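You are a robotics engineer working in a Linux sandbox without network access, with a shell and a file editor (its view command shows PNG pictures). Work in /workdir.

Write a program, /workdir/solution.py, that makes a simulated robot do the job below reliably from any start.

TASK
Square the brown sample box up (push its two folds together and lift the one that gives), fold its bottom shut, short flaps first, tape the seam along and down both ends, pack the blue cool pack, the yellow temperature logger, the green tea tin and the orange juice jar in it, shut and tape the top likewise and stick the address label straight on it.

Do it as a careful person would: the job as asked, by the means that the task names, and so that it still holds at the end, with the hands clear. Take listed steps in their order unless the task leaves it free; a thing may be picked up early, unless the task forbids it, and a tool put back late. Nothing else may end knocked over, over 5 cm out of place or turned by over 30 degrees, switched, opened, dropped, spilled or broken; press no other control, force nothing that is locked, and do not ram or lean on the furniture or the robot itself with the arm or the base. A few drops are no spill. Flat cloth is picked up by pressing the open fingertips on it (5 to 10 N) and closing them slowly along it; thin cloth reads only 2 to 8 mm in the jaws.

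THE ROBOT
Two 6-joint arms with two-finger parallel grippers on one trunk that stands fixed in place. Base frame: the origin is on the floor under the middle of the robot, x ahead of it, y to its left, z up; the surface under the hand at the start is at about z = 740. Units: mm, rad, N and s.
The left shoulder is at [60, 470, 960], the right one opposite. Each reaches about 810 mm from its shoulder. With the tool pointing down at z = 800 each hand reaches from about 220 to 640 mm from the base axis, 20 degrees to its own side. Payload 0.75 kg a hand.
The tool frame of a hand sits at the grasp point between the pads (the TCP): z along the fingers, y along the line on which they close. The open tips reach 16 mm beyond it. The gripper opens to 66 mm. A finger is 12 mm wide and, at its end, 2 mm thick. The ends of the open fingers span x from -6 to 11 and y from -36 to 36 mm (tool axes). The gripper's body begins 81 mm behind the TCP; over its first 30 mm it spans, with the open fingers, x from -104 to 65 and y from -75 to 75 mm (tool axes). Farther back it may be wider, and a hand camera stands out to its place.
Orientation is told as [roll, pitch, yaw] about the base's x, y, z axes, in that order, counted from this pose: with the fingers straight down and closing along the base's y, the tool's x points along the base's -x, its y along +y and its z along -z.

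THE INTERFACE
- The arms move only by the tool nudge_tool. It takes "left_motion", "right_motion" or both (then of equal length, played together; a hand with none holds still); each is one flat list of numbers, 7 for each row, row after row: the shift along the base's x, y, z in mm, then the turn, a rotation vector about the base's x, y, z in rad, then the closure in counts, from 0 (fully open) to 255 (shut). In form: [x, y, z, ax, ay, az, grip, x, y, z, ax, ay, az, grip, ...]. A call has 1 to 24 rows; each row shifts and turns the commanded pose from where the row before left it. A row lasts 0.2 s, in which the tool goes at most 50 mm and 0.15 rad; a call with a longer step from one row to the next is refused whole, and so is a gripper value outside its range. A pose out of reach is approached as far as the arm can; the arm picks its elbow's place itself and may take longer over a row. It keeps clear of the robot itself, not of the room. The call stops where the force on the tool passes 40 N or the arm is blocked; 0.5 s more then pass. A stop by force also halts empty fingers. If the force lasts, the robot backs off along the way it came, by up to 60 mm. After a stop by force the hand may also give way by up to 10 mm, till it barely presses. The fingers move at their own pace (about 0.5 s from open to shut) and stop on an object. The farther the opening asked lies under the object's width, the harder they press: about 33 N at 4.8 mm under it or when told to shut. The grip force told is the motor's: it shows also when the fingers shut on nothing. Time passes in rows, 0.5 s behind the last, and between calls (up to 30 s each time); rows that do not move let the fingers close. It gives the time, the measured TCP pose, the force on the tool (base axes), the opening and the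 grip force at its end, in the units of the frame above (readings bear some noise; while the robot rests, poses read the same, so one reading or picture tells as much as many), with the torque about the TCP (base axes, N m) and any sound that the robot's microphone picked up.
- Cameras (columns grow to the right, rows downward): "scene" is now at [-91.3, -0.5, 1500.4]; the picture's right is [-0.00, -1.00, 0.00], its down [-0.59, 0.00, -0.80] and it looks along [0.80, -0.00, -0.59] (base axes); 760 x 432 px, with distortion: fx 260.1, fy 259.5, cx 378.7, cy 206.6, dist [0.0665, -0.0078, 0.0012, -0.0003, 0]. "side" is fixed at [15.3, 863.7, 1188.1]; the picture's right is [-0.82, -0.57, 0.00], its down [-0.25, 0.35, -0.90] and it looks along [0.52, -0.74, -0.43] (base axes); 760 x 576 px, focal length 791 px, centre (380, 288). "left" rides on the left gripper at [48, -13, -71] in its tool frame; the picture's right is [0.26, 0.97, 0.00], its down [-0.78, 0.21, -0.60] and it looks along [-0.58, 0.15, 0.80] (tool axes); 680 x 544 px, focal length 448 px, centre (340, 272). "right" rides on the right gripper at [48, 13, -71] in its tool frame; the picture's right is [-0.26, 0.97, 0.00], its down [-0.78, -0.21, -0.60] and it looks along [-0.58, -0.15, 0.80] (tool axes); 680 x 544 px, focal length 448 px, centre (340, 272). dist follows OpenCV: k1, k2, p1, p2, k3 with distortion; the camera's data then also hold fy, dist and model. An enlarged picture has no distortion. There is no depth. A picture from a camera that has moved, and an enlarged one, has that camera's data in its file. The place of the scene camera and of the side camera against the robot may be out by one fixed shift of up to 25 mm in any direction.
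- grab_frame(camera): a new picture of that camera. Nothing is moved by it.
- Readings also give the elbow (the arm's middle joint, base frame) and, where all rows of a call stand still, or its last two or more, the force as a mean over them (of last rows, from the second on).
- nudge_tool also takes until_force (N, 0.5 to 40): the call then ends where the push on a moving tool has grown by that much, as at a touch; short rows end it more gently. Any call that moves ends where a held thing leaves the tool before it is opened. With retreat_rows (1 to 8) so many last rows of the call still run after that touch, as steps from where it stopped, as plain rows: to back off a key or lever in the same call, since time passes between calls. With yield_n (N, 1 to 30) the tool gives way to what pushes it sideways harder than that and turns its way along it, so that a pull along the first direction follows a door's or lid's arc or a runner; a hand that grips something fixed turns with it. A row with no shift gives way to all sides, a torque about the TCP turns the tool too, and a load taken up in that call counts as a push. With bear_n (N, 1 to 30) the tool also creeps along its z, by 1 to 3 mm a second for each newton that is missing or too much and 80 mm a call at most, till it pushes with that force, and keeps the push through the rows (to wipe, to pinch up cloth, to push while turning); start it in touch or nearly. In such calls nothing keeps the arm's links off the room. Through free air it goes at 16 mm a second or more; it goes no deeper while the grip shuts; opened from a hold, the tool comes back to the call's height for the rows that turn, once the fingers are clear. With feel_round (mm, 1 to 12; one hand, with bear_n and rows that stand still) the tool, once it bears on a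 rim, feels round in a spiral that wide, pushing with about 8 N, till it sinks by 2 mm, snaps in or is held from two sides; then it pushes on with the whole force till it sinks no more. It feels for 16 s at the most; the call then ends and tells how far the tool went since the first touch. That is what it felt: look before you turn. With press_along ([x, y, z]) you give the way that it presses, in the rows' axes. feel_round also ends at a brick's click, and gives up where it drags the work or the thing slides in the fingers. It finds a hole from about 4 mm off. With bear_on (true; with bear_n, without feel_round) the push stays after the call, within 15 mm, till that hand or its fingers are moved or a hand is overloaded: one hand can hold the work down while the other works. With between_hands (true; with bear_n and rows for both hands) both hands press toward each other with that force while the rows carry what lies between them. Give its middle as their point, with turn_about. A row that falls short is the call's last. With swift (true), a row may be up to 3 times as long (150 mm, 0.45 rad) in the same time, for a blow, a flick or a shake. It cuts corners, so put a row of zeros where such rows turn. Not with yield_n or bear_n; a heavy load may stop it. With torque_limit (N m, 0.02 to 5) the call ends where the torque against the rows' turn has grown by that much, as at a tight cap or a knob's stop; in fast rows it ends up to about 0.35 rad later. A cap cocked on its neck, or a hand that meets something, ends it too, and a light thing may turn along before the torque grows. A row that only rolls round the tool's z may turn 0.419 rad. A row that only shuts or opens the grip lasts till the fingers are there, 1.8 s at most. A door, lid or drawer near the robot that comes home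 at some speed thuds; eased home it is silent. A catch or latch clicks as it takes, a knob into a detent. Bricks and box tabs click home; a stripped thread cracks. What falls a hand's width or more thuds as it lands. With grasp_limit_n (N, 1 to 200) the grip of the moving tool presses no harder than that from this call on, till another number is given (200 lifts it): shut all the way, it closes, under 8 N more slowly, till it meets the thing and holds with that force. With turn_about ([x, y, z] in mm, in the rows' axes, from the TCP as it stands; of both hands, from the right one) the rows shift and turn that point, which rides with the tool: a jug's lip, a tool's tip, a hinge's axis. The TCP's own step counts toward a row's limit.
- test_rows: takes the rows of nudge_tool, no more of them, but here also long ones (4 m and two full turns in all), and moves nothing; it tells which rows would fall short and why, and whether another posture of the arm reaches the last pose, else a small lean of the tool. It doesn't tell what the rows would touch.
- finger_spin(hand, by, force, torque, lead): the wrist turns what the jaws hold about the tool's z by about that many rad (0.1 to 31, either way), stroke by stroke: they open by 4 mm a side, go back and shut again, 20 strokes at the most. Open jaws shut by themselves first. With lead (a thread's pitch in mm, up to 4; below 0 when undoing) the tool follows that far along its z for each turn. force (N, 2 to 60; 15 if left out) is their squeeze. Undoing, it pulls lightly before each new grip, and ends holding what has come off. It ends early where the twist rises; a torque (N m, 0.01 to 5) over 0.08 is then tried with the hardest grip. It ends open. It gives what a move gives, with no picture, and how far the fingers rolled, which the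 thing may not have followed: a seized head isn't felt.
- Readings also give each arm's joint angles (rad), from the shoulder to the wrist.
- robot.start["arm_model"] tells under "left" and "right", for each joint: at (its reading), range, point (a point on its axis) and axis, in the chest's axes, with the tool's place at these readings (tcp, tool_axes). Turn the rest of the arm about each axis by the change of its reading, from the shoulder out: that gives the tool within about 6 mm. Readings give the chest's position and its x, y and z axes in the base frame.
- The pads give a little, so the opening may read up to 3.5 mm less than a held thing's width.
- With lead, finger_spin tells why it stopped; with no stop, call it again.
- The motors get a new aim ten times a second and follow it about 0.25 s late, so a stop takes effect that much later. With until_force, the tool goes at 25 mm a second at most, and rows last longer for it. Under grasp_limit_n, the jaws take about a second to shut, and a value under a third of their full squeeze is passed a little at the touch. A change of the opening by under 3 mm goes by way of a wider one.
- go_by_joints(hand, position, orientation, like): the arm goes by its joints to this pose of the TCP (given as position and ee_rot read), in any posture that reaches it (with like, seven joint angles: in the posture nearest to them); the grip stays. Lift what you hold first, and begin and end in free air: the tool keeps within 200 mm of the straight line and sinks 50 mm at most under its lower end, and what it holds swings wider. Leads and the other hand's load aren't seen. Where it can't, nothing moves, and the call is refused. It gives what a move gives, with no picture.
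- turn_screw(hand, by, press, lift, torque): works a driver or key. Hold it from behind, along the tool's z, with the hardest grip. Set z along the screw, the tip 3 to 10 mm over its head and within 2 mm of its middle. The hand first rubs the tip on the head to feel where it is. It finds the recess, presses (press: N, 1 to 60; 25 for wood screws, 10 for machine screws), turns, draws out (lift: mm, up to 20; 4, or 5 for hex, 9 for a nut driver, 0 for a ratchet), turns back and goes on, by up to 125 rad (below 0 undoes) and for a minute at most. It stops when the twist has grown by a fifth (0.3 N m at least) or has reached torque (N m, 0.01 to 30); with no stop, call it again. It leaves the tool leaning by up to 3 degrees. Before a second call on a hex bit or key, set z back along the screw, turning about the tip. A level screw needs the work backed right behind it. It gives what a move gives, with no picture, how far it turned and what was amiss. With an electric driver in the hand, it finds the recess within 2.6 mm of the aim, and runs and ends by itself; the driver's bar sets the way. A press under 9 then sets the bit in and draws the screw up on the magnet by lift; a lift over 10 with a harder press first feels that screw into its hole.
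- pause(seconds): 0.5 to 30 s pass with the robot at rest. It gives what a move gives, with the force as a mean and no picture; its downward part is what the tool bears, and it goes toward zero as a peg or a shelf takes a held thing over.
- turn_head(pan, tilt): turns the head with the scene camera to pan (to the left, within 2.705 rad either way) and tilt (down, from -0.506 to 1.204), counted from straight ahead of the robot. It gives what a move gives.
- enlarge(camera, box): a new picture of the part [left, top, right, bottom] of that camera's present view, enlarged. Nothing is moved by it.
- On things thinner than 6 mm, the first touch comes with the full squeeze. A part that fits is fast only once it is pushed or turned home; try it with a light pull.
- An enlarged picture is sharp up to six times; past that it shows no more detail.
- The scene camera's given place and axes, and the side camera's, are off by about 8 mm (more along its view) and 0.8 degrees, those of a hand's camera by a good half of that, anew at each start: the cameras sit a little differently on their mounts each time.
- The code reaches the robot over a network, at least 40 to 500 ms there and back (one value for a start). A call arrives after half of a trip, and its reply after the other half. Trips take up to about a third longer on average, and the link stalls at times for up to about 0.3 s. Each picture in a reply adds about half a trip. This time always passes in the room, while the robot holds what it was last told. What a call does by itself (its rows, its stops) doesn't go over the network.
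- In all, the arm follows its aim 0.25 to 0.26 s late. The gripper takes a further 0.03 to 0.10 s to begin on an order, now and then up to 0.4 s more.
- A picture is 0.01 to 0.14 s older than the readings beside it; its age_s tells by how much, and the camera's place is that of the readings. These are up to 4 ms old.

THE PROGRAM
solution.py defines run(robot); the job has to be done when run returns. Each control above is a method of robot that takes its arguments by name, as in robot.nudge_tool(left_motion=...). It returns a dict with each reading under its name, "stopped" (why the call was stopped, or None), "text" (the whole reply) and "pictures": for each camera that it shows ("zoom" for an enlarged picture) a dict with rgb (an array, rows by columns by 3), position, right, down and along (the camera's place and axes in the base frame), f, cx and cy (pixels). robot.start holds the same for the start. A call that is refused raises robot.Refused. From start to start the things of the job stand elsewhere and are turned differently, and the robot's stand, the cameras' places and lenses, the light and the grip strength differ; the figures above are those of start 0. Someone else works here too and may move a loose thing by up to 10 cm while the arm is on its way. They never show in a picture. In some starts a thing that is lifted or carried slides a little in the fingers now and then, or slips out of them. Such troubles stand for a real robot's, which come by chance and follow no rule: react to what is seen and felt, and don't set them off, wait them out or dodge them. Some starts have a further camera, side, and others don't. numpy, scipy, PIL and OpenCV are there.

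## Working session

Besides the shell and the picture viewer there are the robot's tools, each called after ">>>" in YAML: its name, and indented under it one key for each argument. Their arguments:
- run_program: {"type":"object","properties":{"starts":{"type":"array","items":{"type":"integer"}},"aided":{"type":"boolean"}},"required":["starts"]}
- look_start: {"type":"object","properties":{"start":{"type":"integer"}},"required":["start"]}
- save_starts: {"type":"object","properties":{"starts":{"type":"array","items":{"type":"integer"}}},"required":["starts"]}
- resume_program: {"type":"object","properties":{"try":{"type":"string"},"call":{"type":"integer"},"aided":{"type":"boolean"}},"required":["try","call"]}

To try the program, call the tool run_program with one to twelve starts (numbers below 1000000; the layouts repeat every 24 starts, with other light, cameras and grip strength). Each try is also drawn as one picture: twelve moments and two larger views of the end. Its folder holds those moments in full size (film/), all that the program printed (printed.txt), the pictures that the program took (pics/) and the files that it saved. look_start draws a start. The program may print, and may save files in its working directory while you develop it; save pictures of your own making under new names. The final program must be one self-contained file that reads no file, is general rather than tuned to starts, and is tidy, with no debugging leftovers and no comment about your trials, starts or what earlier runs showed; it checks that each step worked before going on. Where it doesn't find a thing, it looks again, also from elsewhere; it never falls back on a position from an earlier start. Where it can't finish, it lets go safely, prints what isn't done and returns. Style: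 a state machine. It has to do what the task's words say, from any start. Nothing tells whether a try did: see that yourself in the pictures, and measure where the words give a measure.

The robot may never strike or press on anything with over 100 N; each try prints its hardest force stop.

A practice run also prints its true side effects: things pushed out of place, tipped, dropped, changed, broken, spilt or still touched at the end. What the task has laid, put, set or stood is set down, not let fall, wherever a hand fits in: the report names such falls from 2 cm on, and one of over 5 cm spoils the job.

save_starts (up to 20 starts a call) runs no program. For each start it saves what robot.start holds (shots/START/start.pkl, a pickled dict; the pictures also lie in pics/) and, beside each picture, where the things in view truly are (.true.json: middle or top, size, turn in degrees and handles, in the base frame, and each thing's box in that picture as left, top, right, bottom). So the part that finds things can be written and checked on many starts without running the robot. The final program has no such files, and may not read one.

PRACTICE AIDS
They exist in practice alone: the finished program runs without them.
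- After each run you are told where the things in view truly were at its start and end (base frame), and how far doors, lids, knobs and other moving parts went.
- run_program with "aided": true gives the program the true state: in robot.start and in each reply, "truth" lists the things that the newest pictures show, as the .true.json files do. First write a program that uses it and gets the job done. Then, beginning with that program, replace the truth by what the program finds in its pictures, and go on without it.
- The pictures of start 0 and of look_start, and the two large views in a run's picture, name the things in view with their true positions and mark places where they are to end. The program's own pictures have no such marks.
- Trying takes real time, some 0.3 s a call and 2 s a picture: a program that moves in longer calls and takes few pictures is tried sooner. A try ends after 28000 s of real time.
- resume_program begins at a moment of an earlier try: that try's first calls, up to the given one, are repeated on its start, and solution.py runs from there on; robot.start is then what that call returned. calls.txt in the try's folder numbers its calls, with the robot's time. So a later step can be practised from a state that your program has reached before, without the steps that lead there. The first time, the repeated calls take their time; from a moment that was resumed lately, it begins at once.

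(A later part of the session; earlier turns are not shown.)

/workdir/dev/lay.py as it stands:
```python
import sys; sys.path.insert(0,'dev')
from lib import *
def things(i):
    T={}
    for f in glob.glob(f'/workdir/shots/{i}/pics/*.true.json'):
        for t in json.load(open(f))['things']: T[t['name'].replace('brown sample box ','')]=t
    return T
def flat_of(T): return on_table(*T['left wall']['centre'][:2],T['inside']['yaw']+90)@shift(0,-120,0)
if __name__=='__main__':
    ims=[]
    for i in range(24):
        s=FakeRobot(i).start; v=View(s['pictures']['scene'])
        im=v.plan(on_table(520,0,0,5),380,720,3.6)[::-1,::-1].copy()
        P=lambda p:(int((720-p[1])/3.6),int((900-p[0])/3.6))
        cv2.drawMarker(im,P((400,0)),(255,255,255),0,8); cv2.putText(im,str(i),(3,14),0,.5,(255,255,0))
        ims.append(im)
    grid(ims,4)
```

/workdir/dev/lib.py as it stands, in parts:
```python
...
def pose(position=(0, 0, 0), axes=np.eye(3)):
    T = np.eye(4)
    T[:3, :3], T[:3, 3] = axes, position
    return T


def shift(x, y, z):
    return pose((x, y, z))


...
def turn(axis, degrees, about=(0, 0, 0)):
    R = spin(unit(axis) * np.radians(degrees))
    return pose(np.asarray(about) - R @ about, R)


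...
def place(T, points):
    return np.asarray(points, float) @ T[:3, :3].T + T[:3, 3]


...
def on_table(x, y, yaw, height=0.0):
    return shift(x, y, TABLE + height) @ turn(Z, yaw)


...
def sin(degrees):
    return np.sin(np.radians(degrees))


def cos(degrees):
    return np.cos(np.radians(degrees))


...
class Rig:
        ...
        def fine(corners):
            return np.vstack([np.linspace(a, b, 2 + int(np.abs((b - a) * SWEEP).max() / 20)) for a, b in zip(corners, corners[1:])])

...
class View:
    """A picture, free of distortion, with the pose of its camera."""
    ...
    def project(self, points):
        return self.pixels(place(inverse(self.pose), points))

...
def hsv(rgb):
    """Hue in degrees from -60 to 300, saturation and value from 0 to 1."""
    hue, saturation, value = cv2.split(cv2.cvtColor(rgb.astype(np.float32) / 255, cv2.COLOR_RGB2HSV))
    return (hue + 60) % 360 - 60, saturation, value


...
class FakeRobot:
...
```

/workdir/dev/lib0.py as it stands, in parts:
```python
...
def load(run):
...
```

View /workdir/v/m.png

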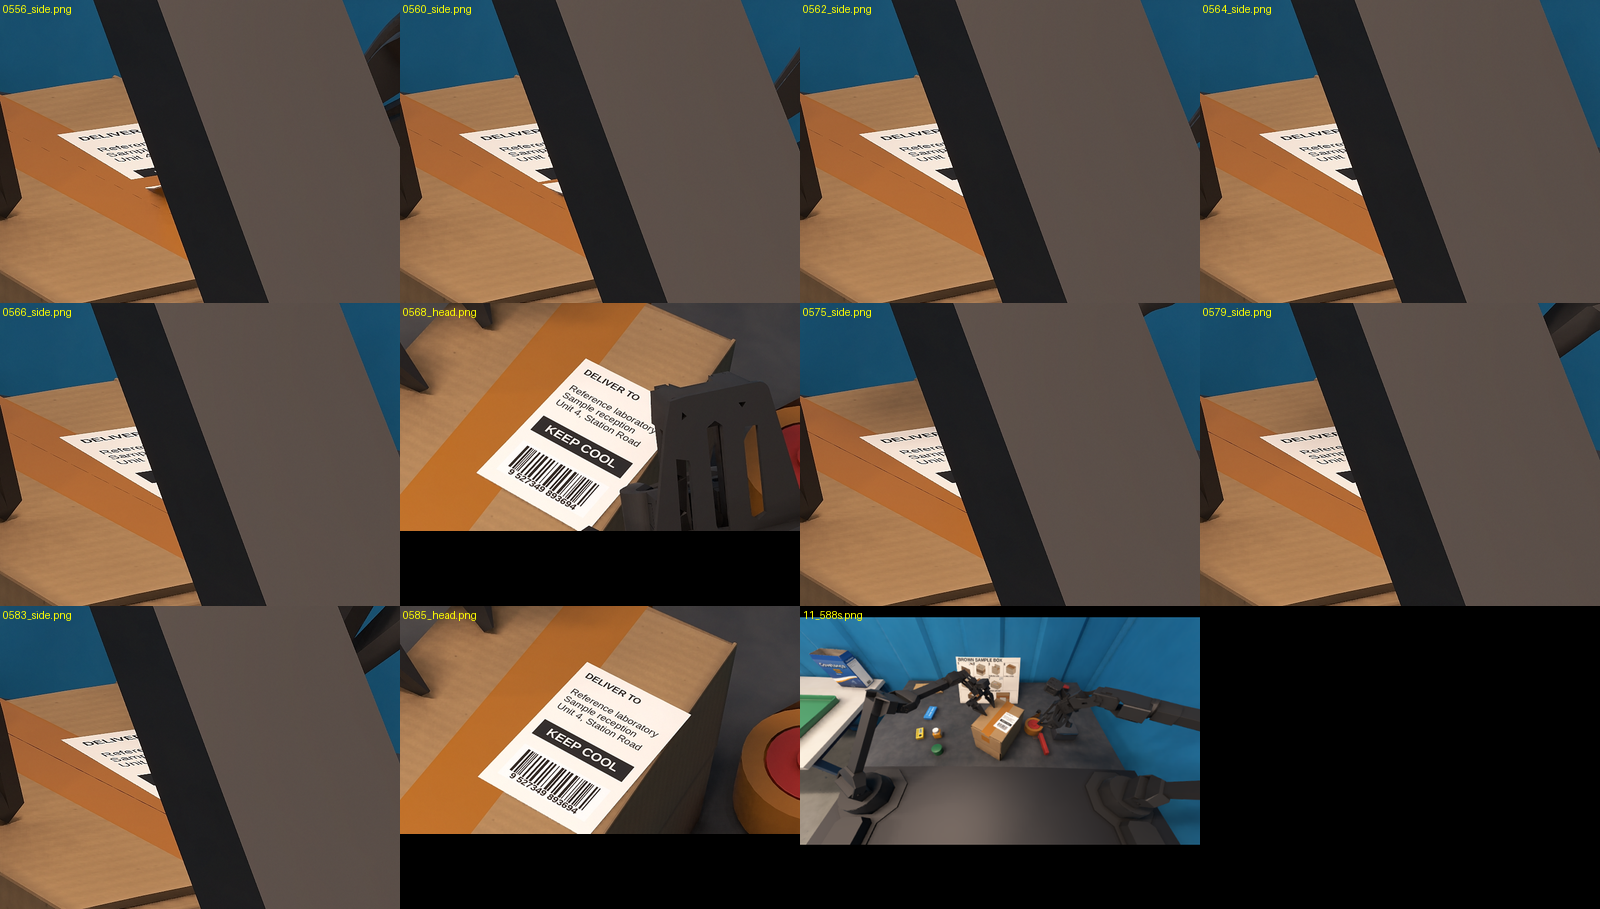

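```bash
cd /workdir
cd dev; cat > a16.py <<'E'
from lay import *
from collections import defaultdict
D=defaultdict(list)
for i in range(24):
    s=FakeRobot(i).start; T=things(i)
    for cam,p in s['pictures'].items():
        v=View(p); H=np.dstack(hsv(cv2.GaussianBlur(v.rgb,(0,0),.8)))
        seen={t['name'] for t in json.load(open(f'/workdir/shots/{i}/pics/000_{cam}.true.json'))['things'] if 'box' in t}
        def add(n,P,minsat=0):
            px=v.project(P); ok=(px>2).all(1)&(px<np.array(v.rgb.shape[1::-1])-3).all(1); c=H[px[ok,1].round().astype(int),px[ok,0].round().astype(int)]; c=c[c[:,1]>=minsat]
            if len(c)>len(P)/3: D[n].append(np.median(c,0))
        rs=np.random.default_rng(0).uniform(-1,1,(200,3))
        for n,t in T.items():
            if n in seen and 'size' in t and 'centre' in t and 'box' not in n and 'gun' not in n: add(n,place(pose(t['centre'])@turn(Z,t['yaw']),rs*t['size']*.33),0 if 'label' in n else .3)
        add('card',place(flat_of(T),rs*(120,190,0)+(0,0,10)),.2); add('table',rs*(30,500,0)+(690,-100,740))
        if 'red tape gun' in seen:
            g=T['red tape gun']; G=on_table(*g['centre'][:2],g['yaw'],30)@shift(33.8,10,0); a=np.arange(100)
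            add('roll',place(G,np.c_[47*np.cos(a),47*np.sin(a),24+0*a]),.3); add('handle',place(G,rs*(50,6,10)+(-127,-26,0)),.3)
np.set_printoptions(precision=2)
for n,c in D.items(): c=np.array(c); print(n,len(c),'h',np.percentile(c[:,0],[0,10,50,90,100]).round(),'s',np.percentile(c[:,1],[0,10,50,90,100]),'v',np.percentile(c[:,2],[0,50,100]))
E
python3 a16.py; python3 lay.py; cd ..; python3 -c "
from PIL import Image
im=Image.open('v/m.png'); print(im.size)"
```

```text
blue cool pack 70 h [194. 203. 206. 208. 210.] s [0.49 0.56 0.65 0.72 0.74] v [0.46 0.86 1.  ]
yellow temperature logger 66 h [41. 44. 47. 54. 60.] s [0.39 0.44 0.63 0.75 0.84] v [0.47 0.86 1.  ]
green tea tin 59 h [116. 130. 135. 140. 144.] s [0.35 0.43 0.5  0.54 0.58] v [0.26 0.54 0.76]
orange juice jar 41 h [28. 32. 33. 35. 36.] s [0.51 0.55 0.72 0.81 0.86] v [0.53 0.76 0.97]
address label 44 h [-34.  15.  30. 203. 216.] s [0.01 0.03 0.09 0.63 0.77] v [0.13 0.62 0.93]
card 75 h [27. 29. 31. 32. 35.] s [0.43 0.45 0.48 0.51 0.56] v [0.47 0.69 0.96]
table 89 h [  0.  12.  30. 202. 240.] s [0.03 0.05 0.08 0.15 0.21] v [0.17 0.31 0.66]
roll 37 h [ 3.  6. 24. 28. 29.] s [0.6  0.63 0.7  0.75 0.78] v [0.41 0.59 0.8 ]
handle 36 h [-2.  1.  3.  4.  5.] s [0.55 0.66 0.73 0.78 0.8 ] v [0.4  0.55 0.79]
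label feeder 3 h [ 24.  27.  40. 171. 204.] s [0.03 0.03 0.06 0.44 0.53] v [0.2  0.26 0.51]
(1604, 1272)
```

View /workdir/v/m.png

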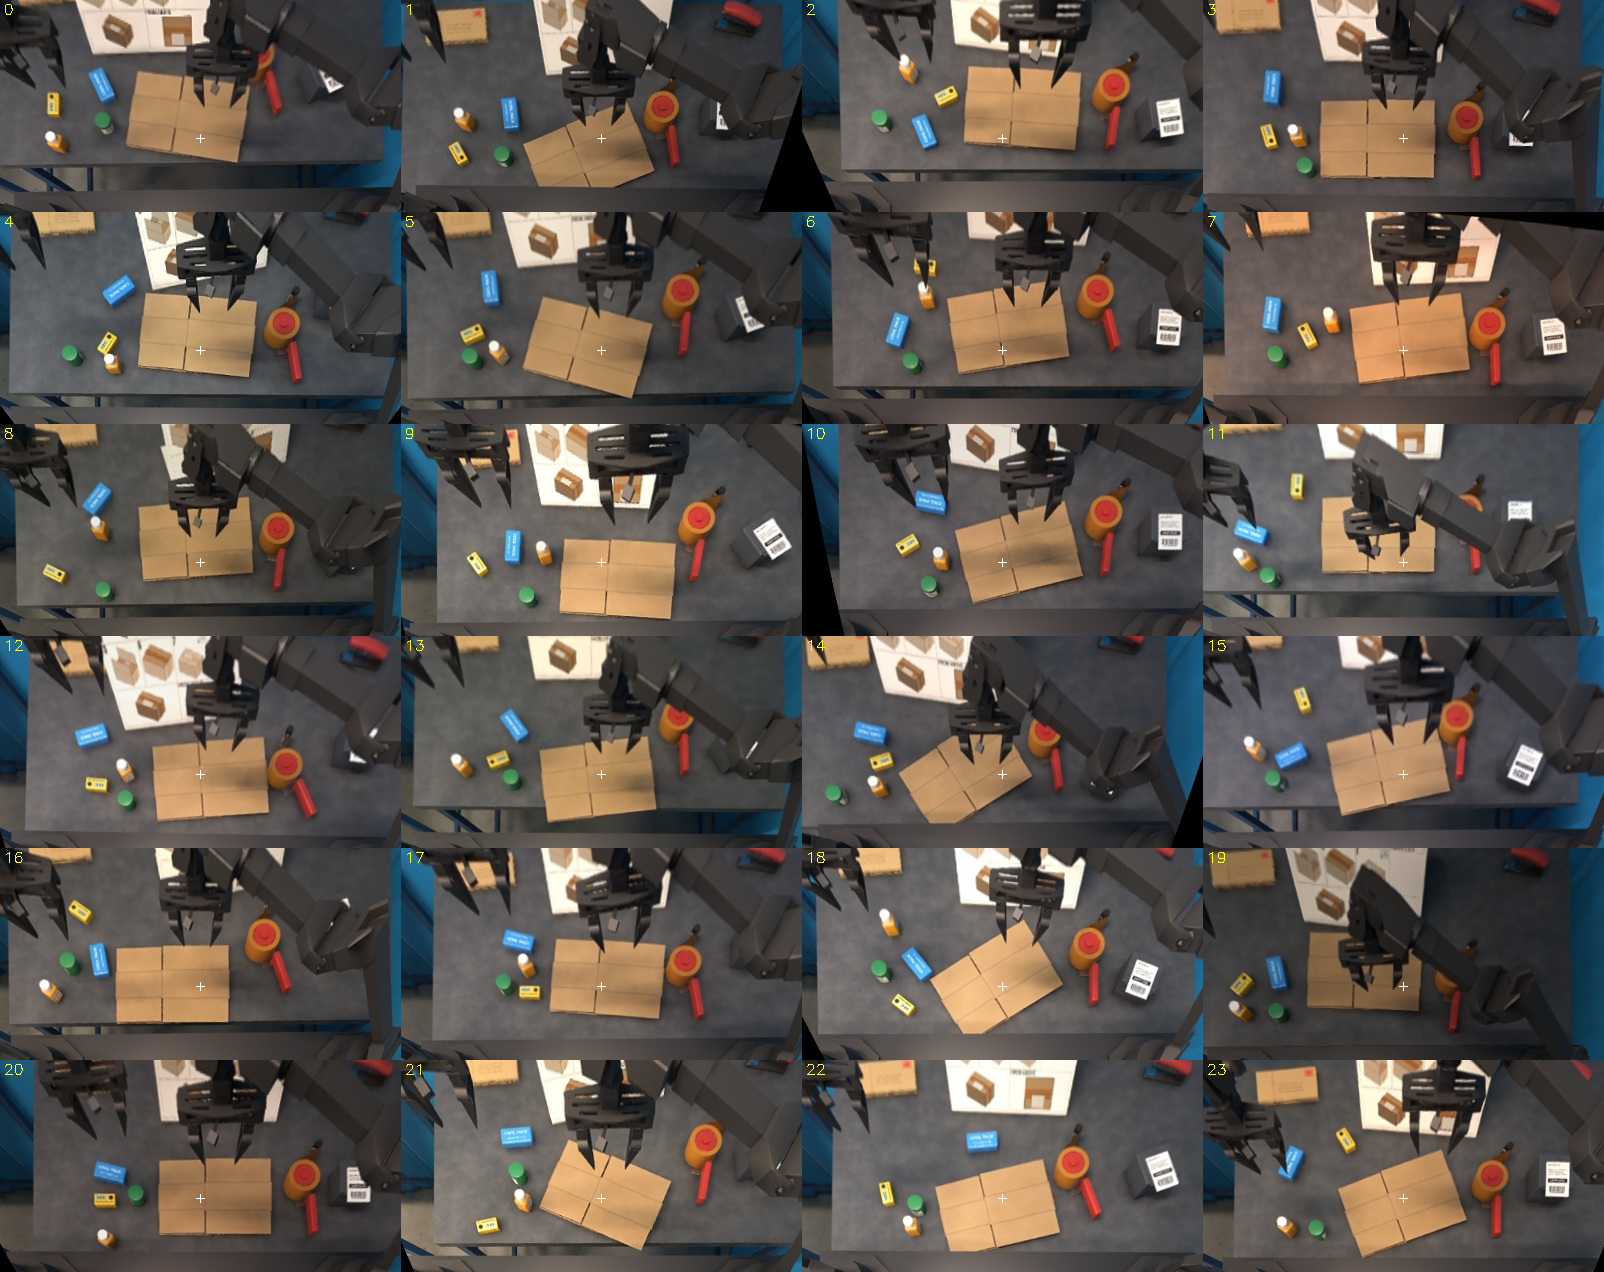

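```bash
cd /workdir && ls && ls src dev && wc -l src/*.py dev/*.py
```

```text
b
cache
dev
dry.py
lv
mont.py
pics
runs
shots
solution.py
src
start0
v
dev:
a1.py
a10.py
a11.py
a12.py
a13.py
a14.py
a15.py
a16.py
a2.py
a3.py
a4.py
a5.py
a6.py
a7.py
a8.py
a9.py
base0.py
cal.py
e1.py
e10.py
e11.py
e12.py
e13.py
e14.py
e15.py
e16.py
e17.py
e18.py
e19.py
e2.py
e20.py
e21.py
e3.py
e4.py
e5.py
e6.py
e7.py
e8.py
e9.py
kin0.py
lay.py
lib.py
lib0.py
off.py
tail.py
vis0.py

src:
10_geometry.py
20_arm.py
30_vision.py
40_calibrate.py
   124 src/10_geometry.py
   358 src/20_arm.py
   127 src/30_vision.py
   155 src/40_calibrate.py
    12 dev/a1.py
    25 dev/a10.py
    18 dev/a11.py
     9 dev/a12.py
     4 dev/a13.py
    13 dev/a14.py
    10 dev/a15.py
    20 dev/a16.py
    50 dev/a2.py
    44 dev/a3.py
    34 dev/a4.py
    19 dev/a5.py
    12 dev/a6.py
    12 dev/a7.py
    31 dev/a8.py
    27 dev/a9.py
    65 dev/base0.py
    37 dev/cal.py
    18 dev/e1.py
    37 dev/e10.py
    25 dev/e11.py
    31 dev/e12.py
     8 dev/e13.py
    11 dev/e14.py
    16 dev/e15.py
    15 dev/e16.py
    17 dev/e17.py
    25 dev/e18.py
    24 dev/e19.py
    23 dev/e2.py
    31 dev/e20.py
    14 dev/e21.py
    16 dev/e3.py
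    21 dev/e4.py
    21 dev/e5.py
    17 dev/e6.py
    23 dev/e7.py
    15 dev/e8.py
    16 dev/e9.py
    24 dev/kin0.py
    17 dev/lay.py
   784 dev/lib.py
   125 dev/lib0.py
    14 dev/off.py
    71 dev/tail.py
    36 dev/vis0.py
  2701 total
```

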